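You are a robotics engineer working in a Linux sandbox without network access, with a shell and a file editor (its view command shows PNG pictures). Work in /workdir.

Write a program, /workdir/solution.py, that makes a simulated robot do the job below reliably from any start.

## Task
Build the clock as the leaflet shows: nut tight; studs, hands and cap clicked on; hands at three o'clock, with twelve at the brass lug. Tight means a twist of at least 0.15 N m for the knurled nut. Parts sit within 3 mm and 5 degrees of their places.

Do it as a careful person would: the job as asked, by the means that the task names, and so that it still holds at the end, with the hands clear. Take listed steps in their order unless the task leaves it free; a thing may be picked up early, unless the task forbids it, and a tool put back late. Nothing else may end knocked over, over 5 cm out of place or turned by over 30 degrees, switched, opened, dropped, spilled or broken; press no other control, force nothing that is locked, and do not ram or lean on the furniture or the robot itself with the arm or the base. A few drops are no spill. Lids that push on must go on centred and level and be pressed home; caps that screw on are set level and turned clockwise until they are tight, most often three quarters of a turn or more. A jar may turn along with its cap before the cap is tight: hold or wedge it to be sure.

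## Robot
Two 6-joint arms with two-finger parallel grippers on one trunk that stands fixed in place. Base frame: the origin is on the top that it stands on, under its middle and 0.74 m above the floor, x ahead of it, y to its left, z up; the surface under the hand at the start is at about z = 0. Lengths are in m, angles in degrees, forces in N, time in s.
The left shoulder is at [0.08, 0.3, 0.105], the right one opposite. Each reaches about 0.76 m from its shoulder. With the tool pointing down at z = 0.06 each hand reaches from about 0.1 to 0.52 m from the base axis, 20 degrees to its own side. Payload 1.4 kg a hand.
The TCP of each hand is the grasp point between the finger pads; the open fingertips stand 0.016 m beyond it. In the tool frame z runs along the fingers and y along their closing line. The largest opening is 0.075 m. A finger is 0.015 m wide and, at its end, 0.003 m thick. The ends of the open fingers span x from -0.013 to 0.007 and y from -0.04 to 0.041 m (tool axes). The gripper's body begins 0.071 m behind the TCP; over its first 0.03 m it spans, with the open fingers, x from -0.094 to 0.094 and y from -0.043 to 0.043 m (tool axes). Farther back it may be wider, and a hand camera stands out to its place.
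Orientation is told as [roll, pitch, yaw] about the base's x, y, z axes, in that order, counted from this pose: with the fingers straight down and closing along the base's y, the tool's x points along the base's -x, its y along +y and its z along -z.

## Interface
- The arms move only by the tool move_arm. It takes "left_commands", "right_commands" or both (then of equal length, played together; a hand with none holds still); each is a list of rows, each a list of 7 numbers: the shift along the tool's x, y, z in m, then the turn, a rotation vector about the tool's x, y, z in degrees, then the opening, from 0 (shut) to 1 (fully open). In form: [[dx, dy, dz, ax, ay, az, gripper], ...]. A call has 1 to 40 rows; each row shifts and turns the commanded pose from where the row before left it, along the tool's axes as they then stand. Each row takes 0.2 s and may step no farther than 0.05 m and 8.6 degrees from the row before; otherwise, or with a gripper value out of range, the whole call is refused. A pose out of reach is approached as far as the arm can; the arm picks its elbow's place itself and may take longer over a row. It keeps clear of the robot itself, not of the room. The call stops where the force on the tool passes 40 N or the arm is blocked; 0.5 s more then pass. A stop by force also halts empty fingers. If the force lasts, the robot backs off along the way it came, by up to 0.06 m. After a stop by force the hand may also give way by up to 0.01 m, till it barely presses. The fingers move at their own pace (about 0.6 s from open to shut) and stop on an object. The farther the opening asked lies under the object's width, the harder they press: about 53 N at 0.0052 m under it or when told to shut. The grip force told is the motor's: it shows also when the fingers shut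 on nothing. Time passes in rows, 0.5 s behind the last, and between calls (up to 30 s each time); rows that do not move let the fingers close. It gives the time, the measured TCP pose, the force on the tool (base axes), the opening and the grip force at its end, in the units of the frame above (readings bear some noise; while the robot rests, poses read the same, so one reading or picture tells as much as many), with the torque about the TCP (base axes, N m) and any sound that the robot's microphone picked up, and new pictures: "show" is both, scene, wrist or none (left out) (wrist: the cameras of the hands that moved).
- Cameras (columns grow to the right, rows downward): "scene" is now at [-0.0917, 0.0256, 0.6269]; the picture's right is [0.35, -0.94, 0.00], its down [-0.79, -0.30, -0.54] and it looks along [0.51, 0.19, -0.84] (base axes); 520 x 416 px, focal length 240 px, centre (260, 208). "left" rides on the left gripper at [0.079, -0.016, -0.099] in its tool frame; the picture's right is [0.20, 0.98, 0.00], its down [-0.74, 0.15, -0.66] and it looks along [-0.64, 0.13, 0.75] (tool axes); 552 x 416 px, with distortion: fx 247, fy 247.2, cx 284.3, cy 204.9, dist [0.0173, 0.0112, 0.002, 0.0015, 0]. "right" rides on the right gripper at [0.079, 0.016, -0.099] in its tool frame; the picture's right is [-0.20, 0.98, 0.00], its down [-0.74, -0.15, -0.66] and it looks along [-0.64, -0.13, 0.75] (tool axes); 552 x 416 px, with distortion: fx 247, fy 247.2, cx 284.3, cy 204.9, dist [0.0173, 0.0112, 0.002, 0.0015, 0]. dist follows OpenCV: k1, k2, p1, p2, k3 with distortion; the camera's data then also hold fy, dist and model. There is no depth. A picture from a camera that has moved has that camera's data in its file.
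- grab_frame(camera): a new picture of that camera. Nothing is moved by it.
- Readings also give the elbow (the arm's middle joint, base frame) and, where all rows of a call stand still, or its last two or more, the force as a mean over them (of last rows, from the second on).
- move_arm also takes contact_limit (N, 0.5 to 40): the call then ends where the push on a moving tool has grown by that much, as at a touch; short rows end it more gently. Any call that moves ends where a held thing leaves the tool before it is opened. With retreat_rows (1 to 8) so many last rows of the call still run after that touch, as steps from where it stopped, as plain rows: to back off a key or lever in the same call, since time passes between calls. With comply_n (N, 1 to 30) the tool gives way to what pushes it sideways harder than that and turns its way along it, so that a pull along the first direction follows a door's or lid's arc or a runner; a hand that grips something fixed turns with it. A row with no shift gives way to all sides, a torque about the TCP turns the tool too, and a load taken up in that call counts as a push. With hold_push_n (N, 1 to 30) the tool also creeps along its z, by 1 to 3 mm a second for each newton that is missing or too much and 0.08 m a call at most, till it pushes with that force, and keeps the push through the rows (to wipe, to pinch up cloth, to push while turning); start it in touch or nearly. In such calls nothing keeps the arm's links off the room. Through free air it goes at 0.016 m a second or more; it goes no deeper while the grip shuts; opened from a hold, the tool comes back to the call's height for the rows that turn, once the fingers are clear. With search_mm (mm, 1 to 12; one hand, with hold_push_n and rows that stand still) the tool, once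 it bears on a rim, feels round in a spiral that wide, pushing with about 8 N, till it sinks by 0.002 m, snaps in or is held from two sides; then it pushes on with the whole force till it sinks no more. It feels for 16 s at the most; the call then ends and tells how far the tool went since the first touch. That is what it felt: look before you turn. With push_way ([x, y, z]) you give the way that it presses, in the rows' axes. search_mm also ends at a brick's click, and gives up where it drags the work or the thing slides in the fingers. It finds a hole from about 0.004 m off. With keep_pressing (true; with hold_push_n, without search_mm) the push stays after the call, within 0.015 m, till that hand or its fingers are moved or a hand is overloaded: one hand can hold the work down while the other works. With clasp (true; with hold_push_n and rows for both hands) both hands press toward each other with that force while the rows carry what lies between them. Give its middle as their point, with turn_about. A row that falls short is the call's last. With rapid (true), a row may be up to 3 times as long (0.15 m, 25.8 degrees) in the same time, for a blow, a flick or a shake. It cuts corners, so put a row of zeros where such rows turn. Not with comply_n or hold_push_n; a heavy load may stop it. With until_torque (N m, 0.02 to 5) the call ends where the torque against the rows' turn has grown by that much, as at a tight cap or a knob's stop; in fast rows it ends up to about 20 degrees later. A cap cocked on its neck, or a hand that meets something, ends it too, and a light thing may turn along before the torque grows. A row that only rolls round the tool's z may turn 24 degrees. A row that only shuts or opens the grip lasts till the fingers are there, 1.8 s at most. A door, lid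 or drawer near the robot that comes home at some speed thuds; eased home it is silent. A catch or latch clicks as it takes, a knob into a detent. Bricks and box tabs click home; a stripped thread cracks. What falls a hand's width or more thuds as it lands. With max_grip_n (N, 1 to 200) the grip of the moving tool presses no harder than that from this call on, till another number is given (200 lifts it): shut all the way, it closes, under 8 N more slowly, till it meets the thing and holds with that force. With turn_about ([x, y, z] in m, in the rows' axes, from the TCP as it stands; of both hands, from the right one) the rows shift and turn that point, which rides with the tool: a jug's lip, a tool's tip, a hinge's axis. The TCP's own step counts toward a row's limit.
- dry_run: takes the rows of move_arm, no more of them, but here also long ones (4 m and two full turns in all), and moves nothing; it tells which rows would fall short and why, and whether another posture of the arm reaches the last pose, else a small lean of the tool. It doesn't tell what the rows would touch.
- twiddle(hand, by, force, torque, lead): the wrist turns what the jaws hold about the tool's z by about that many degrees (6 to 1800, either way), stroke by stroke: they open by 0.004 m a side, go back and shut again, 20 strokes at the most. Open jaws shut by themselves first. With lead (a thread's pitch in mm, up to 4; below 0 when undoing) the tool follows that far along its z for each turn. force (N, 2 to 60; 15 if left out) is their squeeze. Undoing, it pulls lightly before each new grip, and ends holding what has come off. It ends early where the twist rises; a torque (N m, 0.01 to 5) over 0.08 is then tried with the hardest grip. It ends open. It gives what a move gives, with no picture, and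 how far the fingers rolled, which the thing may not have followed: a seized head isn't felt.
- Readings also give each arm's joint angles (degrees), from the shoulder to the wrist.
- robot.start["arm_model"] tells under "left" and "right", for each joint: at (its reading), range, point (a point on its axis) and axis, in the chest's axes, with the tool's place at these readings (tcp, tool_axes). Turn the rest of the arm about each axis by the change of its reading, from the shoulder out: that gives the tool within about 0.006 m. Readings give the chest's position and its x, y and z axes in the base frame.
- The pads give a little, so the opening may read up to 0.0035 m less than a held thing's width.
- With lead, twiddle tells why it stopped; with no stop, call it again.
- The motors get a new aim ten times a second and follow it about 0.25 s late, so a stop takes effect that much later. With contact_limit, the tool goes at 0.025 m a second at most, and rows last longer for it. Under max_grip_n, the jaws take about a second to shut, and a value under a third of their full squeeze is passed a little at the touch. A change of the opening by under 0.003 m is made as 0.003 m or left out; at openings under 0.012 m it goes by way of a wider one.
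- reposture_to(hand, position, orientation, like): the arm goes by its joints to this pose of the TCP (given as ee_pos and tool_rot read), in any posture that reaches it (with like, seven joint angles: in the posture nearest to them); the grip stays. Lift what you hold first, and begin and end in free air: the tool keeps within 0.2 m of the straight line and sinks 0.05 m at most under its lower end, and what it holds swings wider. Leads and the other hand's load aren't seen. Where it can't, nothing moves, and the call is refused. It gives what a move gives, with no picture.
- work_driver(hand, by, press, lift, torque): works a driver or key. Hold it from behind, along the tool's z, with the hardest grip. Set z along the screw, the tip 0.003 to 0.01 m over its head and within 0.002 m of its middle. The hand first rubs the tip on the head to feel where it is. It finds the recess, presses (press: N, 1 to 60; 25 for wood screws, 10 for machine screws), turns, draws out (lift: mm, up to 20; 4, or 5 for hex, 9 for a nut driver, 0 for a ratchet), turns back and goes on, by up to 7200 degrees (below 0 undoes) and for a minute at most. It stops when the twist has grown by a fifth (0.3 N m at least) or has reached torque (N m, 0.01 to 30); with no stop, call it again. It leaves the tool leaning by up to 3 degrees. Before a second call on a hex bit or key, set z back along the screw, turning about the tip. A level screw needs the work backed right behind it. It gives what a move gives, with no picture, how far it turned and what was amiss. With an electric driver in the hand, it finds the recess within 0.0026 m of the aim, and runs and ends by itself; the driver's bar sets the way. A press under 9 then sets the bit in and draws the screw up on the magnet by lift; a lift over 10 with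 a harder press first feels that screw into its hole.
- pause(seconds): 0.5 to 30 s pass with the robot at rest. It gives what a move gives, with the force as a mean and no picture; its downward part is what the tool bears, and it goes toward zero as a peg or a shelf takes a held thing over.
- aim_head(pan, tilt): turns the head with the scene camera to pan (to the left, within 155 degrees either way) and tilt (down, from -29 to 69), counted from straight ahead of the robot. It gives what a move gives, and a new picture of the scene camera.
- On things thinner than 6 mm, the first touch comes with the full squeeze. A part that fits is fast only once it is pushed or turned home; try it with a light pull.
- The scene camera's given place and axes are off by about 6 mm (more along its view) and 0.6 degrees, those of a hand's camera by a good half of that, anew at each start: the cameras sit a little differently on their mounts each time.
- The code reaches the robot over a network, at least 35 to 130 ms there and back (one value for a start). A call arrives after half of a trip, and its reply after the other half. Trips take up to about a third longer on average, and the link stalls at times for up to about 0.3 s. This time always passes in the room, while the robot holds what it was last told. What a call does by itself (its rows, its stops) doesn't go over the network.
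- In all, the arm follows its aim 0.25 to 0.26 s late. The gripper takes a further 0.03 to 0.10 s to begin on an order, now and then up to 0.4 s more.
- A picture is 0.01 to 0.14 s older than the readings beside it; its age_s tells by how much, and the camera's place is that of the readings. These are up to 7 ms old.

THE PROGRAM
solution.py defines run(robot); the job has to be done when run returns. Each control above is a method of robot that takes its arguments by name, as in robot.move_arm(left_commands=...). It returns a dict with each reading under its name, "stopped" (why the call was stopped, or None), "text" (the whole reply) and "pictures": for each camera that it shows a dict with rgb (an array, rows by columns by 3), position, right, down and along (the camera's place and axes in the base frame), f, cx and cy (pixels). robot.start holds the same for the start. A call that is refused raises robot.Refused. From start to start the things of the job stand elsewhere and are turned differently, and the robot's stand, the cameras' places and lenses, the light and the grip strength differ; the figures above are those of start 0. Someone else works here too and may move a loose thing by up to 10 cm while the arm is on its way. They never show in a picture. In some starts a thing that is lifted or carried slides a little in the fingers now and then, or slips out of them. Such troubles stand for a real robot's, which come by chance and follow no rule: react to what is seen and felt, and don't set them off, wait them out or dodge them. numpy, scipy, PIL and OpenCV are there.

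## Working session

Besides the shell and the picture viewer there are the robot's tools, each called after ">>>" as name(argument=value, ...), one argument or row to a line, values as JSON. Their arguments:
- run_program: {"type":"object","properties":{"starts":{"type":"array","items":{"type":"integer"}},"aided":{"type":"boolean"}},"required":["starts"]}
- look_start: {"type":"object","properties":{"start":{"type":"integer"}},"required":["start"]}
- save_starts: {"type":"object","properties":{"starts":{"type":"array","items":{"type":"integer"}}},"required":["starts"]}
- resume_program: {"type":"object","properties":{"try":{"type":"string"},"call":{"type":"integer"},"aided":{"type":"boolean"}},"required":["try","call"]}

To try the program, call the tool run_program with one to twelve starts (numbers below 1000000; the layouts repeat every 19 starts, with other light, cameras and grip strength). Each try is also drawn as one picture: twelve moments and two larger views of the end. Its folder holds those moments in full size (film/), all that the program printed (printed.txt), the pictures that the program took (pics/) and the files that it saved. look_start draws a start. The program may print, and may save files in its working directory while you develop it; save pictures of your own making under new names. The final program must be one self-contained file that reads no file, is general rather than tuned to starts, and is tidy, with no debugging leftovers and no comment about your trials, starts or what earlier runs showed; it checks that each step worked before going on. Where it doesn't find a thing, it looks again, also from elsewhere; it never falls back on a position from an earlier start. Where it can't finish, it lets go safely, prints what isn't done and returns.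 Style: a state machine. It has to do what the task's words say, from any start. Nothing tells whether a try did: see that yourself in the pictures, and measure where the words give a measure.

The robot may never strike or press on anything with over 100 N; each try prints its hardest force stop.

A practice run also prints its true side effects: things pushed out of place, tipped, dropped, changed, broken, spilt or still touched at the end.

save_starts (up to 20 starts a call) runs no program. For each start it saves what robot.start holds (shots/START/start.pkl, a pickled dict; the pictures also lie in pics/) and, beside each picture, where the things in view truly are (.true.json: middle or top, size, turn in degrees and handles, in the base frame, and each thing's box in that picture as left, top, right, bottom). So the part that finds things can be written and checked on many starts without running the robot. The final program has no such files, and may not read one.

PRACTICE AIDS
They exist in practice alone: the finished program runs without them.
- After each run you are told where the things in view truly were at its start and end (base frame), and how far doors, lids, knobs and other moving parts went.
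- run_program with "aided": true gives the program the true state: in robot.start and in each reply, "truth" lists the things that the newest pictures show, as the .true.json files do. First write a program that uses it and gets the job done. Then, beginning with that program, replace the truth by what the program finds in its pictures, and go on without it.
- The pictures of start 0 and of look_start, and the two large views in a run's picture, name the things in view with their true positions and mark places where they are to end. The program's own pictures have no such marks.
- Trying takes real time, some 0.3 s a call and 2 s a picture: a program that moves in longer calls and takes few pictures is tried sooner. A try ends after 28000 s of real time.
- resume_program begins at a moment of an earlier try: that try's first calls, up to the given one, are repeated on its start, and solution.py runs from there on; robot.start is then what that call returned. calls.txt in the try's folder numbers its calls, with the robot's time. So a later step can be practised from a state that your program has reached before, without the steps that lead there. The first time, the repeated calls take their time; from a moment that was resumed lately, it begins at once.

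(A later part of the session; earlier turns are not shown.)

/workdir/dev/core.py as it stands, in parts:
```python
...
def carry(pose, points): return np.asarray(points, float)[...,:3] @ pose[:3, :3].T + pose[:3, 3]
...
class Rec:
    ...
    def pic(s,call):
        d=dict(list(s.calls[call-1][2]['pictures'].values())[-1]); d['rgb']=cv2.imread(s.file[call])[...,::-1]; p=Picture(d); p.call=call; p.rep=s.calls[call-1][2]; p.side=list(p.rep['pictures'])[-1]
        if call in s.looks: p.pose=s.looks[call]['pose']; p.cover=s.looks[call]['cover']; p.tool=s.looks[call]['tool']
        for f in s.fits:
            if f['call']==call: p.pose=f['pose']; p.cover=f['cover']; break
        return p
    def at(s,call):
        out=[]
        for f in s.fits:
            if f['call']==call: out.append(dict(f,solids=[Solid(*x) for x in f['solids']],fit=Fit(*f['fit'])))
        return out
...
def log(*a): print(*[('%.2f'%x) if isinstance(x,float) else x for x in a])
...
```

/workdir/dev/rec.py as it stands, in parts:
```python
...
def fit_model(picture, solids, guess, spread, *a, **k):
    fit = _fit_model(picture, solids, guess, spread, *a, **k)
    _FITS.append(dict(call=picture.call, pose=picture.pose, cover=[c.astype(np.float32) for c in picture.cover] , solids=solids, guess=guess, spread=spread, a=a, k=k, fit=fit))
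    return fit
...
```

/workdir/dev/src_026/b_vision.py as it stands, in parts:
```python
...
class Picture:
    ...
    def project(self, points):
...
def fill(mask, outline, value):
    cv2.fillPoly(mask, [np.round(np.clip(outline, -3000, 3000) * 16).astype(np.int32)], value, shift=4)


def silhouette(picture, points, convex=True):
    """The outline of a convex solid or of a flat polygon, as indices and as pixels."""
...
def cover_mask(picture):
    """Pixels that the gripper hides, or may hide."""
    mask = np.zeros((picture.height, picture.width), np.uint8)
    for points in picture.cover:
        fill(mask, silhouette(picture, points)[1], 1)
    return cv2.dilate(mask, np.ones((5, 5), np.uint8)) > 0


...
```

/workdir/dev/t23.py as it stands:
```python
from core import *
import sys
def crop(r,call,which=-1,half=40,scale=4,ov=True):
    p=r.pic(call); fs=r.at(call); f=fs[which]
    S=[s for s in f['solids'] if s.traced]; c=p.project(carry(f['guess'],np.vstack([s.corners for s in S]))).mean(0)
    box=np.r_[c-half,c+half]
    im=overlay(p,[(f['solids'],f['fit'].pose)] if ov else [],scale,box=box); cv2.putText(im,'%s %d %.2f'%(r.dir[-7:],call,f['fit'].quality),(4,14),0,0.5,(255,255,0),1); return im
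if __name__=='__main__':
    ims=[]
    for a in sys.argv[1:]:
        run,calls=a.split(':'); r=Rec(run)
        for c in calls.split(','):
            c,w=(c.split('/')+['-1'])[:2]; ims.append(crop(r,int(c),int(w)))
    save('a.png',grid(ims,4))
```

```bash
cd /workdir && f(){ echo "== $1"; grep -v -e travel -e taken -e "\] mark" -e scan -e "\] clock" runs/027_start$1/log.txt | cut -c1-150 | grep -m1 -B$3 -A$4 "$2"; }; f 10 "did not close on the washer" 17 6; f 2 "did not close on the nut" 17 3;  f 3 "did not close on the washer" 14 3; f 3 "did not close on the nut" 14 3
```

```text
== 10
[166]    settle [ 0.2  0.1 -0.8]
[167] grip right tip [ 431.2 -131.5   16.6] F [-1.6, -1.0, 0.6] T [0.05, 0.03, 0.01] open 24.8 51.90
[168] see washer 0.95 40 [-1.05  1.33  0.05  0.01  0.   -0.32] T<[ 432. -129.   20.] -89.0 0 [18. 21.]>
[168] held [-1.4 -0.1 15.7] [179.9   0.1 -61.1]
[169] ===== HAND_OVER washer t=261
[171]    touch 0.00 0.11 [0.4, -0.5, 0.7]
[172]    touch 2.00 0.50 [-0.8, 0.6, 0.3]
[173]    touch 4.00 2.20 [0.3, -0.6, 3.0]
[174]    touch 6.00 4.10 [-0.2, 0.1, 5.2]
[174] put right tip [244.4 -41.2   0.7] F [-0.2, 0.1, 5.2] T [0.02, 0.08, 0.03] open 24.8 52.90
[177] ===== PICK washer t=273
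[180] see washer 0.67 64 [ 3.21 -3.17  0.03 -0.   -0.    0.95] T<[245. -41.   2.] -58.0 0 [0. 3.]>
[182]    touch 0.00 3.24 [1.1, -0.8, 0.1]
[183]   ground off 7.18
[183] see washer 0.67 79 [-4.97 -2.14 -0.04  0.   -0.   -0.44] T<[245. -41.   2.] -58.0 0 [0. 3.]>
[185]    settle [-0.2  0.1  0. ]
[186] grip left tip [238.8 -39.8   6.8] F [0.0, 0.5, -0.5] T [0.01, -0.03, 0.0] open 0.0 38.10
[186] SETBACK washer the fingers did not close on the washer
[186] ===== RECOVER washer t=290
[186] recover left tip [238.8 -39.8   6.8] F [0.0, 0.5, -0.5] T [0.01, -0.03, 0.0] open 0.0 38.10
[194] TRUTH washer [([0.245, -0.041, 0.002], -58.0, 0, [0.0, 0.003])]
[197] ===== PICK washer t=305
[199] see washer 0.02 65 [ 0.02  0.08  0.   -0.    0.   -0.  ] T<[227.  50.   2.] -59.0 0 [0. 3.]>
[199] SETBACK washer the washer is not where it lay
== 2
[133] in hand 0.45 0.59 43 [-1.    0.06  0.64 -0.    8.55  0.02] T<[338. 152.  46.] -76.0 0 [44. 47.]>
[133]   caught [1.88 1.8 ] spot [0. 0.] miss [1.04 0.51] aim [0. 0.]
[135]   peck 11 h -3.48 at [-0.17  0.47] [0.3, -0.5, -0.1]
[135] ===== LET_GO washer t=234
[136]   seated 0.21
[139] ===== INSPECT washer t=239
[141] inspect washer 0.53 [-0.02  0.69  0.01 -0.    0.    0.21] T<[337. 150.  36.] -76.0 0 [34. 37.]>
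[141] ===== CHOOSE washer t=240
[141] ===== PICK nut t=240
[143] board 0.71 217 [-1.48  4.16  1.11  0.69 -0.23  0.76]
[143] see nut 0.96 55 [-1.15 -0.24  0.04 -0.   -0.    0.68] T<[304. -48.  19.] -97.0 0 [16. 22.]>
[145]    touch 0.00 3.01 [-0.1, -0.5, 0.4]
[146]    touch 2.00 3.51 [0.2, 0.2, -0.4]
[147]   ground off 5.34
[147] see nut 0.61 70 [-3.33 -0.59 -0.04 -0.    0.    0.17] T<[304. -48.  19.] -97.0 0 [16. 22.]>
[149]    settle [0.4 0.  0.7]
[150] grip left tip [304.4 -46.1  23. ] F [1.1, -1.6, -0.1] T [0.02, -0.02, -0.02] open 0.0 38.80
[150] SETBACK nut the fingers did not close on the nut
[150] ===== RECOVER nut t=253
[150] recover left tip [304.4 -46.1  23. ] F [1.1, -1.6, -0.1] T [0.02, -0.02, -0.02] open 0.0 38.80
[158] TRUTH nut [([0.303, -0.047, 0.019], -98.0, 0, [0.016, 0.022])]
== 3
[149]    touch 2.00 2.75 [0.9, 0.4, 1.4]
[150]    touch 4.00 4.56 [0.4, 0.0, 3.4]
[150] put right tip [239.8 -66.2   2.3] F [0.4, 0.0, 3.4] T [0.05, -0.01, 0.05] open 25.7 58.10
[153] ===== PICK washer t=247
[156] see washer 0.66 61 [ 0.44 -0.55  0.02 -0.   -0.   -0.2 ] T<[241. -65.   2.] 21.0 0 [0. 3.]>
[158]    touch 0.00 1.09 [-1.0, 0.0, -0.2]
[159]    touch 2.00 2.50 [-0.4, -0.7, 0.1]
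[160]    touch 4.00 3.60 [0.8, -1.6, 0.5]
[161]   ground off 3.51
[161] see washer 0.97 72 [-0.89  2.05 -0.13  0.01  0.   -0.04] T<[241. -65.   2.] 21.0 0 [0. 3.]>
[163]    settle [-0.5  2.2 -1.5]
[164]    settle [-0.4  1.5 -0.4]
[165]    settle [ 0.4 -0.4  0.3]
[166] grip left tip [239.6 -65.5   6. ] F [-0.4, 0.4, 0.6] T [0.05, 0.02, -0.03] open 0.0 40.00
[166] SETBACK washer the fingers did not close on the washer
[166] ===== RECOVER washer t=267
[166] recover left tip [239.6 -65.5   6. ] F [-0.4, 0.4, 0.6] T [0.05, 0.02, -0.03] open 0.0 40.00
[175] TRUTH washer [([0.24, -0.065, 0.002], 6.0, 0, [0.0, 0.003])]
== 3
[205]   seated 1.35
[208] ===== INSPECT washer t=328
[210] inspect washer 0.57 [ 0.48  1.47  0.02 -0.   -0.    0.38] T<[337. 101.  36.] 32.0 0 [34. 37.]>
[210] ===== CHOOSE washer t=329
[210] ===== PICK nut t=329
[213] board 0.94 289 [ 0.99 -0.67 -0.28 -0.18  0.17 -0.07]
[213] see nut 0.98 54 [-1.15 -1.17  0.04  0.   -0.   -0.34] T<[ 459. -126.   19.] -92.0 0 [16. 22.]>
[215]    touch 0.00 5.96 [0.0, -0.8, 0.4]
[216]   ground off 9.78
[216] see nut 0.65 68 [-3.83 -3.74  0.01  0.   -0.   -0.1 ] T<[ 459. -126.   19.] -92.0 0 [16. 22.]>
[218]    settle [ 0.6 -0.   0.2]
[219]    settle [0.6 0.  1.1]
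[220]    settle [0.4 0.2 0.1]
[221] grip right tip [ 454.5 -122.2   26.5] F [1.1, 0.2, 1.0] T [-0.01, 0.02, 0.02] open 0.0 44.30
[221] SETBACK nut the fingers did not close on the nut
[221] ===== RECOVER nut t=348
[221] recover right tip [ 454.5 -122.2   26.5] F [1.1, 0.2, 1.0] T [-0.01, 0.02, 0.02] open 0.0 44.30
[229] TRUTH nut [([0.459, -0.126, 0.019], -92.0, 0, [0.016, 0.022])]
```

```bash
cd /workdir && f(){ echo "== $1"; grep -v -e travel -e taken -e "\] mark" -e scan -e "\] clock" runs/027_start$1/log.txt | cut -c1-150 | grep -B$3 -A$4 "$2"; }; f 8 "not where it lay" 7 0; f 9 "not where it lay" 7 0; cd dev; python - <<'E'
from core import *
r=Rec('027_start3')
for c in list(range(211,222)):
    n,kw,rep=r.calls[c-1]
    if 'right_commands' not in kw: continue
    rows=np.array(kw['right_commands'])
    print(c,len(rows),rows[:,:6].sum(0).round(4)*[1000,1000,1000,1,1,1],rep['right_joint angles'],rep['right_ee_pos'],rep['right_force'],rep['time_s'])
E
```

```text
== 8
[143] ===== CHOOSE face t=230
[143] ===== PICK washer t=230
[145] board 0.79 257 [-1.61 -1.66 -1.67 -0.06  0.05 -0.07]
[145] see washer 1.00 61 [ 0.33 -0.76  0.1   0.    0.01  0.04] T<[316. -89.  18.] -96.0 0 [16. 19.]>
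[147]    touch 0.00 3.86 [1.3, -0.9, 0.5]
[148]   ground off 7.70
[148] see washer 0.44 75 [ 3.18 -3.25 -0.03 -0.    0.    0.44] T<[316. -89.  18.] -96.0 0 [16. 19.]>
[148] SETBACK washer the washer is not where it lay
--
[641] see cap 0.97 40 [-2.38 -0.2  -0.03  0.   -0.    0.36] T<[127. 133.   5.] -64.0 0 [ 0. 10.]>
[643]    settle [ 1.1 -0.6  0.2]
[644]    settle [ 1.2 -0.5  0.2]
[645]    settle [ 0.2 -1.  -0.7]
[646]    settle [-0.3 -0.1 -0.4]
[647] grip left tip [126.4 132.    6.2] F [0.0, -0.3, 0.3] T [0.03, 0.01, -0.02] open 10.9 54.90
[648] see cap 0.50 12 [ 0.56 -1.62 -0.   -0.   -0.   -0.02] T<[127. 133.   5.] -64.0 0 [ 0. 10.]>
[648] SETBACK cap the cap is not where it lay
--
[666]   ground off 3.38
[666] see cap 0.95 40 [-2.43 -0.34 -0.03 -0.   -0.   -0.08] T<[127. 133.   5.] -64.0 0 [ 0. 10.]>
[668]    settle [-0.2  1.2  0.3]
[669]    settle [ 1.4 -0.1 -0. ]
[670]    settle [ 0.5 -0.1 -0. ]
[671] grip left tip [127.  131.8   6.2] F [0.9, 1.0, 0.0] T [0.0, -0.02, -0.02] open 10.9 54.70
[672] see cap 0.50 16 [-0.37 -2.4  -0.   -0.   -0.   -0.08] T<[127. 133.   5.] -64.0 0 [ 0. 10.]>
[672] SETBACK cap the cap is not where it lay
--
[693]    settle [ 0.8 -0.   0. ]
[694]    settle [ 0.6 -0.4 -0.5]
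[695]    settle [ 0.4 -0.6 -0.6]
[696]    settle [ 0.7 -0.6 -0.6]
[697]    settle [ 0.9  0.1 -0. ]
[698] grip left tip [127.3 132.3   6.4] F [0.0, -0.4, -0.6] T [0.02, -0.02, -0.01] open 10.9 54.90
[699] see cap 0.52 9 [ 4.55 -0.42  0.    0.    0.    0.03] T<[128. 133.   5.] -63.0 0 [ 0. 10.]>
[699] SETBACK cap the cap is not where it lay
== 9
[334] board 0.87 288 [ 0.92 -0.18  3.12 -0.25 -0.39 -0.07]
[334] see stud at 3 1.00 39 [-1.07 -0.11 -0.04  0.   -0.   -0.03] T<[300. -22.  22.] -86.0 0 [16. 27.]>
[336]    touch 0.00 2.71 [0.2, -0.6, 0.2]
[337]    touch 2.00 2.71 [1.9, -2.5, 0.6]
[338]    touch 4.00 3.21 [0.2, 0.1, 0.0]
[339]   ground off 3.15
[339] see stud at 3 0.52 50 [-1.17 -2.28 -0.03  0.   -0.   -0.05] T<[300. -22.  22.] -86.0 0 [16. 27.]>
[339] SETBACK stud at 3 the stud at 3 is not where it lay
--
[556] ===== CHOOSE minute hand t=843
[556] ===== PICK cap t=843
[559] board 0.96 238 [ 2.71 -2.28  0.7  -0.45  0.1   0.33]
[559] see cap 1.00 33 [-3.51  0.12  0.01  0.   -0.    0.27] T<[425. -96.  21.] -86.0 0 [16. 26.]>
[561]    touch 0.00 3.90 [0.8, 0.7, -0.2]
[562]   ground off 7.85
[562] see cap 0.53 45 [ 0.74 -7.14 -0.03  0.   -0.   -0.23] T<[425. -96.  21.] -86.0 0 [16. 26.]>
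[562] SETBACK cap the cap is not where it lay
--
[582]    touch 10.00 4.95 [2.0, 1.1, 2.2]
[583]   ground off -1.10
[583] see cap 1.00 43 [ 0.15 -0.82  0.    0.   -0.    1.44] T<[425. -96.  21.] -86.0 0 [16. 26.]>
[585]    settle [-0.2  0.6  0.1]
[586]    settle [-0.3 -0.  -0.8]
[587] grip right tip [423.  -97.3  18.1] F [0.4, 0.0, -0.8] T [0.02, 0.03, 0.01] open 10.9 49.50
[588] see cap 0.51 13 [-0.46  0.29  0.    0.    0.    0.  ] T<[424. -96.  21.] -86.0 0 [16. 26.]>
[588] SETBACK cap the cap is not where it lay
212 15 [-112.2     222.4      75.3       0.9708    0.511    31.579 ] [18.2, 48.5, 0.0, 48.3, 84.9, 88.0, 52.6] [0.4602, -0.1255, 0.0726] [-0.6, 0.2, 0.0] 338.8
214 3 [ 0.4    -0.9    23.5     0.0038  0.0002  0.0664] [18.1, 47.7, 0.0, 56.1, 78.2, 88.0, 52.7] [0.4584, -0.1267, 0.0445] [2.6, 0.2, 0.5] 340.4
215 6 [-0.5    -0.1    17.1    -0.1661 -0.0935  0.0379] [18.2, 47.5, 0.0, 58.7, 75.0, 88.0, 52.7] [0.4607, -0.1256, 0.0342] [0.0, -0.8, 0.4] 342.2
217 3 [  6.1      1.     -20.       0.0266  -0.0005   0.001 ] [18.6, 47.4, 0.0, 55.8, 78.8, 88.0, 53.1] [0.4561, -0.1235, 0.0478] [-2.8, -1.0, -1.0] 343.7
218 1 [ 1.     -0.3     3.7    -0.1549 -0.0923  0.0876] [18.7, 47.0, 0.0, 57.2, 77.7, 88.0, 53.2] [0.4547, -0.1227, 0.0448] [1.4, 0.4, -0.4] 344.6
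219 1 [ 0.3    -0.2     0.1    -0.1051 -0.045   0.088 ] [18.7, 46.7, 0.0, 57.6, 77.5, 88.0, 53.6] [0.4546, -0.1226, 0.0457] [0.7, 0.4, -0.2] 345.5
220 1 [ 0.2    -0.2     0.6    -0.0952  0.0041 -0.1119] [18.8, 46.3, 0.0, 58.5, 76.8, 88.0, 53.6] [0.4543, -0.1225, 0.0446] [3.7, 1.4, 1.1] 346.4
221 3 [0. 0. 0. 0. 0. 0.] [18.8, 46.1, 0.0, 59.0, 76.5, 88.0, 53.6] [0.4538, -0.1228, 0.0442] [1.1, 0.2, 1.0] 347.9
```

```bash
cd /workdir && grep -n "in hand" runs/027_start0/log.txt | tail -4 | cut -c1-130; grep "see cap\|inspect cap" runs/027_start0/log.txt | cut -c1-100; cd dev && python t23.py 027_start8:641,648,672,699 027_start9:588 027_start10:180,183 027_start3:156 027_start1:158/2,170/2,148/2,152/2
```

```text
690:[619] in hand 0.75 0.82 11 [ 0.52  0.03 -0.19 -0.    0.32 -0.01] T<[287. 154.  68.] -38.0 0 [63. 73.]>
694:[622] in hand 0.73 0.77 13 [-0.83 -0.03 -0.7   0.01  6.05 -0.01] T<[287. 153.  68.] -38.0 0 [63. 73.]>
698:[625] in hand 0.73 0.67 12 [ 0.45  0.05  0.03 -0.01  0.22 -0.  ] T<[286. 152.  68.] -38.0 0 [63. 73.]>
702:[628] in hand 0.64 0.67 12 [ 0.44  0.07  0.03 -0.01  0.28 -0.01] T<[287. 151.  68.] -38.0 0 [63. 73.]>
[569] see cap 1.00 33 [-4.93  1.1  -0.02  0.    0.    0.15] T<[ 280. -135.   21.] -65.0 0 [16. 26.]>
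[578] see cap 1.00 42 [-0.74  0.1   0.    0.    0.   -0.65] T<[ 280. -135.   21.] -65.0 0 [16. 26.]>
[583] see cap 0.67 13 [ 0.1   0.22  0.   -0.    0.    0.  ] T<[ 280. -135.   21.] -65.0 0 [16. 26.]>
[596] see cap 0.87 31 [-0.4   4.12 -0.02  0.   -0.   -0.16] T<[337.   1.   5.] -54.0 0 [ 0. 10.]>
[603] see cap 0.89 38 [-1.21  0.93 -0.04  0.   -0.   -0.26] T<[337.   1.   5.] -54.0 0 [ 0. 10.]>
[609] see cap 0.76 13 [ 0.45 -0.46  0.    0.   -0.   -0.05] T<[337.   1.   5.] -54.0 0 [ 0. 10.]>
[639] inspect cap 0.87 [ 0.12 -0.57 -0.   -0.   -0.    0.06] T<[288. 151.  63.] -39.0 0 [58. 68.]>
```

View /workdir/pics/a.png

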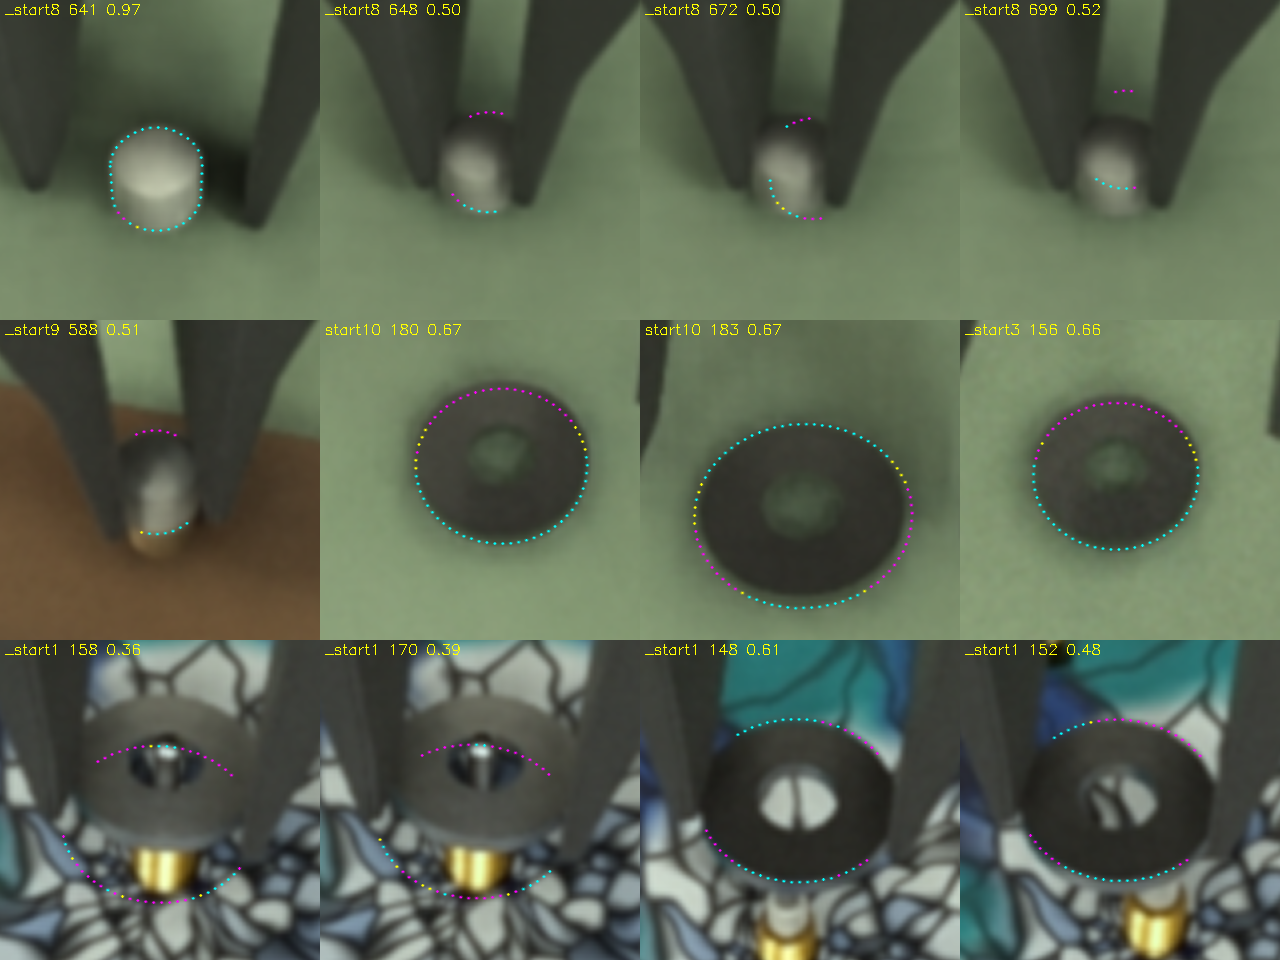

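```bash
cd /workdir/dev && cat > t24.py <<'E'
from core import *
import re,copy,collections
from multiprocessing import Pool
def closed(p,k):
    q=copy.copy(p); q._slopes=None
    if k: q.rgb=cv2.morphologyEx(p.rgb,cv2.MORPH_CLOSE,cv2.getStructuringElement(cv2.MORPH_ELLIPSE,(k,k)))
    return q
def one(run):
    r=Rec(run); out=[]; name=None; n=collections.Counter()
    for l in open(r.dir+'/log.txt'):
        m=re.match(r'\[(\d+)\] ===== \w+ (.*) t=',l)
        if m: name=m.group(2)
        m=re.match(r'\[(\d+)\] (in hand|inspect)',l)
        if not m: continue
        c=int(m.group(1)); kind=m.group(2); n[name,kind]+=1
        if n[name,kind]>(6 if name=='washer' else 2) or name=='movement' or name[:4]=='stud' and name!='stud at 3': continue
        p=r.pic(c); f=r.at(c)[2 if kind=='in hand' else 1]; row=[]
        for k in (0,5,7):
            fit=fit_model(closed(p,k),f['solids'],f['guess'],f['spread'],*f['a'],**f['k'])
            S=np.vstack([s.corners for s in f['solids'] if s.traced]); d=(p.project(carry(fit.pose,S))-p.project(carry(f['guess'],S))).mean(0)
            row.append((fit.quality,*d))
        out.append((name,kind,run,c,np.array(row)))
    return out
if __name__=='__main__':
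    res=sum(Pool(2).map(one,['027_start%d'%i for i in (0,2,3,5,6,7,8,9,12)]+['027_start1/']),[])
    pickle.dump(res,open('/tmp/t24.pkl','wb'))
    for key in sorted({r[:2] for r in res}):
        a=np.array([r[4] for r in res if r[:2]==key]); px=np.hypot(a[...,1],a[...,2])
        print(key,len(a),'q mean',a[...,0].mean(0).round(2),'min',a[...,0].min(0).round(2),'px med',np.median(px,0).round(1),'max',px.max(0).round(1))
E
time python t24.py
```

```text
multiprocessing.pool.RemoteTraceback: 
"""
Traceback (most recent call last):
  File "/workdir/dev/t24.py", line 9, in one
    r=Rec(run); out=[]; name=None; n=collections.Counter()
  File "/workdir/dev/core.py", line 79, in __init__
    s.dir=sorted(glob.glob(f'/workdir/runs/{run}*'))[0]; d=pickle.load(open(s.dir+'/rec.pkl','rb')); s.calls=d['calls']; s.fits=d['fits']; s.start=d['start']; s.moves=d.get('moves'); s.looks=d.get('looks',{}); s.base=d.get('base',0); s.calls=[('',{},{'pictures':{}})]*s.base+s.calls
                                                                       ~~~~^^^^^^^^^^^^^^^^^^^^^^^
NotADirectoryError: [Errno 20] Not a directory: '/workdir/runs/027_start1/calls.txt/rec.pkl'
"""

The above exception was the direct cause of the following exception:

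Traceback (most recent call last):
  File "/workdir/dev/t24.py", line 25, in <module>
    res=sum(Pool(2).map(one,['027_start%d'%i for i in (0,2,3,5,6,7,8,9,12)]+['027_start1/']),[])
            ~~~~~~~~~~~^^^^^^^^^^^^^^^^^^^^^^^^^^^^^^^^^^^^^^^^^^^^^^^^^^^^^^^^^^^^^^^^^^^^^
NotADirectoryError: [Errno 20] Not a directory: '/workdir/runs/027_start1/calls.txt/rec.pkl'

real	0m9.836s
user	0m16.540s
sys	0m0.984s
```

```bash
cd /workdir/dev && sed -i "s#'027_start1/'#'027_start1'#" t24.py && time python t24.py
```

```text
('cap', 'in hand') 12 q mean [0.68 0.65 0.66] min [0.28 0.28 0.27] px med [0.6 0.5 0.4] max [7.1 7.1 7.1]
('cap', 'inspect') 6 q mean [0.94 0.89 0.85] min [0.87 0.81 0.82] px med [0.7 0.8 0.9] max [0.8 1.  1. ]
('hour hand', 'in hand') 12 q mean [0.89 0.91 0.89] min [0.77 0.82 0.79] px med [0.2 0.2 0.3] max [0.5 0.7 0.9]
('hour hand', 'inspect') 6 q mean [0.88 0.91 0.79] min [0.86 0.89 0.74] px med [0.6 0.5 3.4] max [1.1 1.6 4.6]
('minute hand', 'in hand') 12 q mean [0.99 0.98 0.97] min [0.95 0.95 0.89] px med [0.2 0.2 0.3] max [0.3 0.3 0.4]
('minute hand', 'inspect') 6 q mean [0.97 0.96 0.95] min [0.94 0.94 0.92] px med [0.3 0.3 0.3] max [0.6 0.6 0.7]
('nut', 'in hand') 12 q mean [0.71 0.71 0.61] min [0.6  0.57 0.51] px med [0.3 0.4 0.5] max [0.7 1.1 1.3]
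('nut', 'inspect') 6 q mean [0.72 0.85 0.78] min [0.66 0.82 0.73] px med [0.9 1.6 2. ] max [1.2 1.6 2.1]
('stud at 3', 'in hand') 12 q mean [0.99 0.95 0.89] min [0.93 0.8  0.75] px med [0.4 0.3 0.3] max [0.7 0.7 0.7]
('stud at 3', 'inspect') 6 q mean [0.81 0.8  0.63] min [0.71 0.74 0.59] px med [1.6 1.6 1.6] max [1.8 1.8 1.8]
('washer', 'in hand') 32 q mean [0.54 0.54 0.53] min [0.22 0.2  0.17] px med [0.4 0.5 0.5] max [10.5  6.3  6.5]
('washer', 'inspect') 10 q mean [0.49 0.49 0.5 ] min [0.33 0.32 0.41] px med [1.5 1.3 1.3] max [7.  2.5 3.1]
real	0m9.842s
user	0m17.389s
sys	0m0.732s
```

```bash
cd /workdir/dev && cat > t25.py <<'E'
from core import *
import re,copy,collections
from multiprocessing import Pool
def feats(p,m):
    rgb=p.rgb[m]+2; return np.c_[np.log(rgb[:,0]/rgb[:,1]),np.log(rgb[:,2]/rgb[:,1]),rgb.mean(1)]
def one(run):
    r=Rec(run); out=[]; name=None; first=False
    for l in open(r.dir+'/log.txt'):
        m=re.match(r'\[(\d+)\] ===== \w+ (.*) t=',l)
        if m: name=m.group(2); first=True
        m=re.match(r'\[(\d+)\] (see|inspect)',l)
        if not m or not first: continue
        first=False
        c=int(m.group(1)); kind=m.group(2); p=r.pic(c); f=r.at(c)[-1]
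        if f['fit'].quality<0.3: continue
        lab=np.zeros((p.height,p.width),np.uint8)
        for s in f['solids']:
            if s.traced: fill(lab,silhouette(p,carry(f['fit'].pose,s.corners))[1],1)
        m=(cv2.erode(lab,np.ones((3,3)))>0)&~cover_mask(p)
        o=(cv2.dilate(lab,np.ones((25,25)))>0)&~(cv2.dilate(lab,np.ones((5,5)))>0)&~cover_mask(p)
        where='seat' if kind=='inspect' else 'board' if f['guess'][2,3]>0.008 else 'table'
        out+=[(name.split(' at')[0],where,feats(p,m)),('~',where,feats(p,o))]
    return out
if __name__=='__main__':
    res=sum(Pool(2).map(one,['027_start%d'%i for i in (0,1,2,3,5,6,7,8,9,10,12)]),[])
    pickle.dump(res,open('/tmp/t25.pkl','wb'))
    for key in sorted({r[:2] for r in res}):
        a=np.vstack([r[2] for r in res if r[:2]==key]); print(key,*np.percentile(a,[5,25,50,75,95],axis=0).T.round(2))
E
time python t25.py
```

```text
('cap', 'board') [-0.04 -0.03 -0.02 -0.01  0.01] [-0.17 -0.14 -0.12 -0.11 -0.1 ] [112.66 140.73 157.31 167.95 188.06]
('cap', 'seat') [-0.04 -0.02 -0.02  0.01  0.07] [-0.14 -0.13 -0.12 -0.11 -0.09] [140.31 156.36 167.38 175.37 190.3 ]
('cap', 'table') [-0.06 -0.04 -0.03 -0.02  0.02] [-0.17 -0.15 -0.14 -0.13 -0.11] [115.59 138.67 153.5  164.28 181.17]
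('hour hand', 'board') [0.17 0.18 0.2  0.21 0.23] [-1.66 -1.54 -1.47 -1.34 -1.07] [ 74.34 105.06 111.32 113.61 115.82]
('hour hand', 'seat') [0.08 0.18 0.2  0.2  0.22] [-1.58 -1.47 -1.39 -1.07 -0.37] [ 80.97  99.29 106.38 111.63 120.85]
('hour hand', 'table') [0.15 0.18 0.19 0.2  0.25] [-1.8  -1.51 -1.45 -1.33 -1.03] [ 43.73 101.3  104.42 106.08 108.55]
('minute hand', 'board') [0.93 1.07 1.15 1.21 1.28] [-0.3  -0.19 -0.17 -0.15 -0.13] [48.52 72.61 76.99 82.21 87.16]
('minute hand', 'seat') [0.77 1.1  1.21 1.29 1.39] [-0.32 -0.19 -0.17 -0.15 -0.08] [60.35 68.18 74.48 79.39 83.84]
('minute hand', 'table') [0.91 1.13 1.21 1.27 1.38] [-0.26 -0.2  -0.18 -0.16 -0.14] [50.62 73.78 77.06 80.5  85.64]
('movement', 'seat') [-0.07 -0.05 -0.02  0.03  0.37] [-0.93 -0.15 -0.08 -0.04 -0.01] [ 20.69  25.45  39.17  88.72 112.54]
('movement', 'table') [-0.1  -0.06 -0.04 -0.01  0.35] [-0.85 -0.17 -0.09 -0.05 -0.01] [ 20.18  26.08  40.62  84.33 110.93]
('nut', 'board') [0.17 0.22 0.24 0.25 0.36] [-1.56 -1.23 -1.12 -0.91 -0.48] [33.03 39.29 47.21 62.82 88.93]
('nut', 'seat') [0.   0.15 0.22 0.25 0.28] [-1.43 -1.24 -1.06 -0.66 -0.15] [ 38.88  46.19  51.99  72.18 117.47]
('nut', 'table') [-0.09  0.12  0.22  0.25  0.28] [-1.76 -1.42 -1.19 -0.91 -0.41] [24.06 30.5  37.04 44.34 83.23]
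('stud', 'board') [0.1  0.22 0.24 0.27 0.47] [-1.53 -1.22 -1.11 -0.96 -0.6 ] [ 41.69  55.03  70.1   83.02 141.74]
('stud', 'seat') [-0.15  0.11  0.2   0.24  0.26] [-1.28 -1.14 -0.94 -0.67 -0.38] [ 30.91  61.85  71.67  82.96 133.52]
('stud', 'table') [0.04 0.11 0.2  0.24 0.26] [-1.33 -1.19 -1.09 -0.91 -0.67] [ 52.41  60.09  69.98  82.45 127.44]
('washer', 'board') [-0.03 -0.02 -0.01  0.02  0.19] [-0.43 -0.16 -0.13 -0.12 -0.11] [ 48.53  55.58  62.06  69.25 108.69]
('washer', 'seat') [-0.04 -0.01  0.01  0.04  0.14] [-0.66 -0.22 -0.16 -0.14 -0.09] [ 49.95  57.93  63.56  73.   148.43]
('washer', 'table') [-0.15 -0.07 -0.02 -0.01  0.01] [-0.26 -0.19 -0.15 -0.13 -0.12] [45.13 48.72 55.18 60.98 72.38]
('~', 'board') [-0.1   0.23  0.25  0.26  0.28] [-0.44 -0.42 -0.4  -0.37 -0.29] [44.15 54.51 61.18 67.87 81.69]
('~', 'seat') [-1.43 -0.17 -0.05  0.2   0.26] [-0.76 -0.43 -0.08  0.01  0.62] [ 29.15  49.12  64.21  84.51 139.73]
('~', 'table') [-0.15 -0.14 -0.14 -0.13 -0.12] [-0.3  -0.28 -0.27 -0.26 -0.24] [ 68.77  94.39 104.88 112.64 122.86]
real	0m2.530s
user	0m4.093s
sys	0m0.286s
```

```bash
cd /workdir && f(){ echo "== $1"; grep -v -e taken -e "\] mark" -e "\] clock" runs/027_start$1/log.txt | cut -c1-200 | grep -m1 -B$3 -A$4 "$2"; }; f 16 "did not close on the face" 9 14; f 6 "left the tool" 3 16;  f 8 "left the tool" 3 14
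```

```text
== 16
[72] travel left via 0 room 0.00 height 80.00
[74] face 0.99 0.89 0.97 [370.5 361.   28.7] [ 0.4  0.2 28.8] T<[372. 354.  34.] -61.0 0 [30. 38.]>
[74] find face 0.97 [370.5 361.   28.7] [ 0.4  0.2 28.8] T<[372. 354.  34.] -61.0 0 [30. 38.]>
[74] ===== LIFT_FACE face t=134
[74] face plans [(11, 'left', -1, -32, 14, -61), (11, 'left', -1, -36, 14, -65), (14, 'left', -1, -28, 14, -57), (14, 'right', 1, 92, 28, 63)]
[74] travel left via 0 room 0.00 height 83.75
[76] face by holder 0.96 281 [-2.87  3.78 -2.09  1.33 -0.45  1.43]
[78] at rim [-11.82 -15.58  -7.82   3.92  -2.16   1.85]
[80] lifted left tip [315.4 396.7 110.1] F [1.5, -2.8, -0.5] T [0.01, -0.04, -0.03] open 0.0 40.30
[80] SETBACK face the fingers did not close on the face
[80] ===== RECOVER face t=152
[80] recover left tip [315.4 396.7 110.1] F [1.5, -2.8, -0.5] T [0.01, -0.04, -0.03] open 0.0 40.30
[84] travel left via 0 room 0.00 height 53.75
[86] travel left via 0 room 0.00 height 53.75
[88] scan {'case': [(0.58, 328.0, 153.0), (0.44, 205.0, -99.0)], 'board': [(0.9, 238.0, -117.0), (0.56, 337.0, 153.0)], 'face': [(0.5, 373.0, 351.0), (0.19, 307.0, 381.0)], 'movement': [(0.46, 349.0, 
[88] TRUTH face [([0.383, 0.346, 0.034], -63.0, 0, [0.03, 0.038])]
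[92] scan {'case': [(0.57, 328.0, 153.0), (0.44, 202.0, -99.0)], 'board': [(0.9, 238.0, -117.0), (0.56, 334.0, 153.0)], 'face': [(0.49, 373.0, 351.0), (0.2, 307.0, 381.0)], 'movement': [(0.48, 334.0, 
[92] ===== FIND face t=166
[92] travel left via 0 room 0.00 height 53.75
[94] face 1.00 0.91 0.98 [382.1 351.3  28.3] [ 0.4  0.3 26.5] T<[383. 346.  34.] -63.0 0 [30. 38.]>
[94] find face 0.98 [382.1 351.3  28.3] [ 0.4  0.3 26.5] T<[383. 346.  34.] -63.0 0 [30. 38.]>
[94] ===== LIFT_FACE face t=172
[94] face plans [(10, 'left', -1, -36, 14, -63), (12, 'left', -1, -32, 14, -59), (12, 'left', -1, -40, 14, -67), (15, 'left', -1, -36, 19, -63)]
[94] travel left via 0 room 0.00 height 83.30
== 6
[41] held [-0.6  0.1 35. ] [179.7  -0.1  19.6]
[42] ===== HAND_OVER movement t=93
[42] travel right via 0 room 0.00 height 78.03
[43]   ~ move_arm stopped in row 19 (right hand): the held thing left the tool; the commanded pose is now the measured one
[43] SETBACK movement the right hand did not get there (stopped in row 19 (right hand): the held thing left the tool; the commanded pose is now the measured one)
[43] ===== RECOVER movement t=98
[43] recover right tip [357.   -8.7  74.4] F [0.7, -0.2, -0.1] T [0.0, -0.02, 0.01] open 0.0 45.70
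[47] travel right via 0 room 0.00 height 46.00
[48] travel left via 0 room 0.00 height 58.00
[50] travel left via 0 room 0.00 height 58.00
[52] scan {'case': [(0.79, 340.0, 150.0), (0.44, 202.0, -75.0)], 'board': [(0.91, 229.0, -102.0), (0.67, 346.0, 150.0)], 'face': [(0.46, 388.0, 339.0), (0.2, 337.0, 390.0)], 'movement': [(0.56, 352.0,
[52] TRUTH movement [([0.353, -0.009, 0.027], 53.0, 0, [0.0, 0.053])]
[56] scan {'case': [(0.79, 340.0, 150.0), (0.43, 199.0, -72.0)], 'board': [(0.91, 229.0, -102.0), (0.67, 346.0, 150.0)], 'face': [(0.46, 388.0, 339.0), (0.2, 337.0, 390.0)], 'movement': [(0.55, 352.0,
[56] ===== FIND movement t=123
[56] travel left via 0 room 0.00 height 58.00
[58] find movement 0.86 [350.9  -9.3   0.8] [  0.    0.  142.2] T<[353.  -9.  27.] 53.0 0 [ 0. 53.]>
[58] ===== PICK movement t=131
[58] travel left via 0 room 0.00 height 70.76
[59] travel right via 0 room 0.00 height 70.76
[61] see movement 0.89 327 [ 3.05 -0.83 -0.34  0.   -0.01 -0.1 ] T<[353.  -9.  27.] 53.0 0 [ 0. 53.]>
== 8
[39] held [ 4.3 -0.2 36.1] [170.1   1.5 -81.5]
[40] ===== HAND_OVER movement t=80
[40] travel right via 1 room 0.00 height 79.51
[41]   ~ move_arm stopped in row 5 (right hand): the held thing left the tool; the commanded pose is now the measured one
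[41] SETBACK movement the right hand did not get there (stopped in row 5 (right hand): the held thing left the tool; the commanded pose is now the measured one)
[41] ===== RECOVER movement t=82
[41] recover right tip [ 476.9 -120.8   78.9] F [-0.7, -0.2, 1.1] T [0.0, -0.01, -0.02] open 0.0 40.70
[45] travel right via 0 room 0.00 height 46.00
[47] travel right via 0 room 0.00 height 46.00
[49] scan {'case': [(0.83, 286.0, 93.0), (0.44, 229.0, -114.0)], 'board': [(0.88, 250.0, -144.0), (0.65, 289.0, 90.0)], 'face': [(0.46, 223.0, 306.0), (0.16, 298.0, 246.0)], 'movement': [(0.54, 472.0,
[49] TRUTH movement [([0.475, -0.115, 0.027], -176.0, 0, [0.0, 0.053])]
[53] scan {'case': [(0.83, 286.0, 93.0), (0.43, 229.0, -111.0)], 'board': [(0.88, 250.0, -144.0), (0.65, 289.0, 90.0)], 'face': [(0.45, 223.0, 306.0), (0.16, 298.0, 246.0)], 'movement': [(0.54, 472.0,
[53] ===== FIND movement t=94
[53] travel right via 0 room 0.00 height 46.00
[55] find movement 0.88 [ 475.7 -123.    -1.1] [  0.   -0.1 -86.4] T<[ 475. -115.   27.] -176.0 0 [ 0. 53.]>
[55] ===== PICK movement t=100
[55] travel right via 0 room 0.00 height 68.91
[57] see movement 0.84 325 [ 0.83  1.55 -0.28 -0.    0.01 -0.27] T<[ 475. -115.   27.] -176.0 0 [ 0. 53.]>
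```

```bash
cd /workdir/dev && cat > t26.py <<'E'
from core import *
import sys
def track(run,name):
    r=Rec(run); last=None
    for c,(n,kw,rep) in enumerate(r.calls,1):
        ts=[t for t in rep.get('truth') or [] if t['name']==name]
        if ts:
            t=min(ts,key=lambda t:t['centre'][1]); v=(t['centre'],t['yaw'],t['tilt'])
            if v!=last: print(c,v,t.get('size'))
            last=v
if __name__=='__main__': track(sys.argv[1],sys.argv[2])
E
python t26.py 027_start6 "long frame rail"; grep -v -e taken -e "\] mark" -e "\] clock" -e settle /workdir/runs/027_start6/log.txt | sed -n '/FIND face/,/PICK washer/p' | cut -c1-170; for s in 0 1 2 3 5 7 8 9 10 12; do grep -h -e "at rim" -e "face lies" -e laid /workdir/runs/027_start$s/log.txt | tr '\n' ' '; echo; done
```

```text
1 ([0.332, 0.505, 0.011], 0.0, 0) [0.228, 0.018, 0.022]
134 ([0.341, 0.499, 0.011], 0.0, 0) [0.228, 0.018, 0.022]
[128] ===== FIND face t=233
[128] travel left via 0 room 0.00 height 80.00
[130] face 0.99 0.89 0.98 [385.4 339.1  29. ] [0.3 0.1 9.5] T<[386. 338.  34.] -80.0 0 [30. 38.]>
[130] find face 0.98 [385.4 339.1  29. ] [0.3 0.1 9.5] T<[386. 338.  34.] -80.0 0 [30. 38.]>
[130] ===== LIFT_FACE face t=236
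[130] face plans [(22, 'left', -1, -48, 24, -58), (25, 'left', -1, -48, 28, -58), (44, 'left', -1, -40, 14, -58), (45, 'left', -1, -44, 19, -58)]
[130] travel left via 0 room 0.00 height 83.95
[132] face by holder 0.96 284 [-1.15 -0.16 -2.92  1.48 -0.32  0.8 ]
[134] at rim [-1.96 -4.59 -1.49  0.66 -0.57  0.55]
[136] lifted left tip [346.3 382.1 109.2] F [-1.1, -1.2, -1.9] T [0.04, -0.03, 0.01] open 7.4 59.50
[136] ===== LAY_FACE face t=252
[136] travel left via 0 room 0.00 height 120.00
[137] travel right via 0 room 0.00 height 155.00
[139] face 0.79 0.82 0.83 [338.9 143.5  94.1] [ 6.   5.3 -1.6] T<[339. 144.  99.] -91.0 8 [ 79. 119.]>
[139] face held [ 2.57 -3.25  3.68 -0.92 -0.12 -1.23] [ 1.9 -5.5 94.1] [ 6.   5.3 -1. ]
[143] face 0.83 0.86 0.84 [336.9 147.6  72. ] [ 7.5  4.7 -0.4] T<[337. 148.  77.] -90.0 9 [55. 99.]>
[143] face held [-0.16 -1.16 -0.39  0.07  0.01 -0.11] [-0.2 -1.4 72. ] [7.5 4.7 0.2]
[146] face 0.89 1.00 0.90 [337.3 149.   66.8] [ 7.7  4.7 -0.4] T<[337. 149.  72.] -90.0 9 [50. 94.]>
[146] face held [-0.04  0.03  0.14 -0.03  0.05 -0.13] [ 0.2 -0.  66.8] [7.7 4.7 0.3]
[151] face 0.88 0.94 0.91 [337.6 149.1  59.6] [ 7.7  4.7 -0.1] T<[337. 150.  65.] -90.0 9 [43. 87.]>
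[151] face held [ 0.29  0.1  -0.23  0.15  0.02  0.24] [ 0.5  0.1 59.6] [7.7 4.7 0.5]
[159] face 0.90 0.96 0.91 [340.4 150.4  58.3] [ 7.7  4.3 -0. ] T<[340. 151.  64.] -90.0 9 [43. 85.]>
[159] face held [ 0.79  0.97 -0.24  0.02  0.13  0.18] [ 3.3  1.5 58.3] [7.7 4.3 0.6]
[160] laid [ 3.6  1.7 52.8] [7.8 4.2 0.7]
[163] travel left via 0 room 0.00 height 58.00
[164] ===== TURN_FACE face t=291
[164] travel right via 0 room 0.00 height 80.00
[165] travel left via 0 room 0.00 height 80.00
[167] face 0.94 0.56 0.89 [336.6 148.   24.8] [ 0.   0.1 -0.4] T<[336. 150.  30.] -90.0 0 [26. 34.]>
[167] face lies [-0.4 -1.  24.8] [0.  0.1 0.2]
[167] ===== CHOOSE face t=301
[167] ===== PICK washer t=301
[87] at rim [ 0.66 -0.38 -2.05  0.06 -0.3  -0.04] [115] laid [ 0.6  0.8 50.3] [-8.9 -0.4  0.1] [121] face lies [ 2.7 -0.3 24.8] [0.3 0.3 0.9] 
[94] at rim [-0.49  1.33 -1.18  0.07 -0.09  0.31] [126] laid [ 0.4 -0.7 49.7] [-6.4  6.3 -0.5] [132] face lies [ 0.5 -1.3 24.8] [ 0.2  0.2 -0.2] 
[78] at rim [-0.02 -2.79 -2.28  0.42 -0.01  0.11] [98] laid [ 0.8 -0.1 49.5] [-6.8  5.8 -0.3] [104] face lies [-0.1 -1.3 24.9] [ 0.1  0.2 -0.6] 
[91] at rim [-0.4   1.3  -1.2  -0.46  0.21 -0.09] [121] laid [ 0.  -0.7 49.4] [-7.9  4.7 -0.5] [127] face lies [ 0.6 -1.2 25.1] [ 0.1  0.1 -0. ] 
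[105] at rim [ 0.78 -1.46 -1.32  0.28 -0.02 -0.27] [128] laid [-0.6  0.6 50.9] [-8.9 -0.3  0.1] [134] face lies [ 2.5 -0.5 24.7] [0.1 0.2 0.3] 
[127] at rim [ 0.5  -1.53 -1.44  0.42  0.05 -0.44] [154] laid [ 1.   0.2 50.1] [-8.9  0.1 -0. ] [160] face lies [ 0.9 -0.1 25.1] [0.1 0.1 0.6] 
[113] at rim [ 0.71 -0.66 -1.26  0.05  0.14 -0.52] [137] laid [ 0.5  0.2 49.8] [-9.1 -0.5  0. ] [143] face lies [ 0.9 -0.8 24.6] [0.2 0.3 0.9] 
[77] at rim [ 1.29 -2.76 -0.87  0.54  0.03 -0.35] [104] laid [-0.5  0.  50.8] [-9.  -0.7  0.2] [110] face lies [ 1.2 -0.8 24.5] [0.1 0.1 0.5] 
[118] at rim [-0.09  1.21 -0.25 -0.21  0.03  0.18] [145] laid [ 0.4  0.1 50.1] [-8.4  2.1 -0.1] [151] face lies [ 0.8 -1.1 24.7] [ 0.1  0.2 -0.6] 
[94] at rim [-1.7   0.42 -1.22  0.26  0.4   0.19] [124] laid [-0.1  0.3 50.6] [-7.   5.3 -0.3] [130] face lies [ 0.8 -2.2 24.4] [ 0.   0.5 -0.2] 
```

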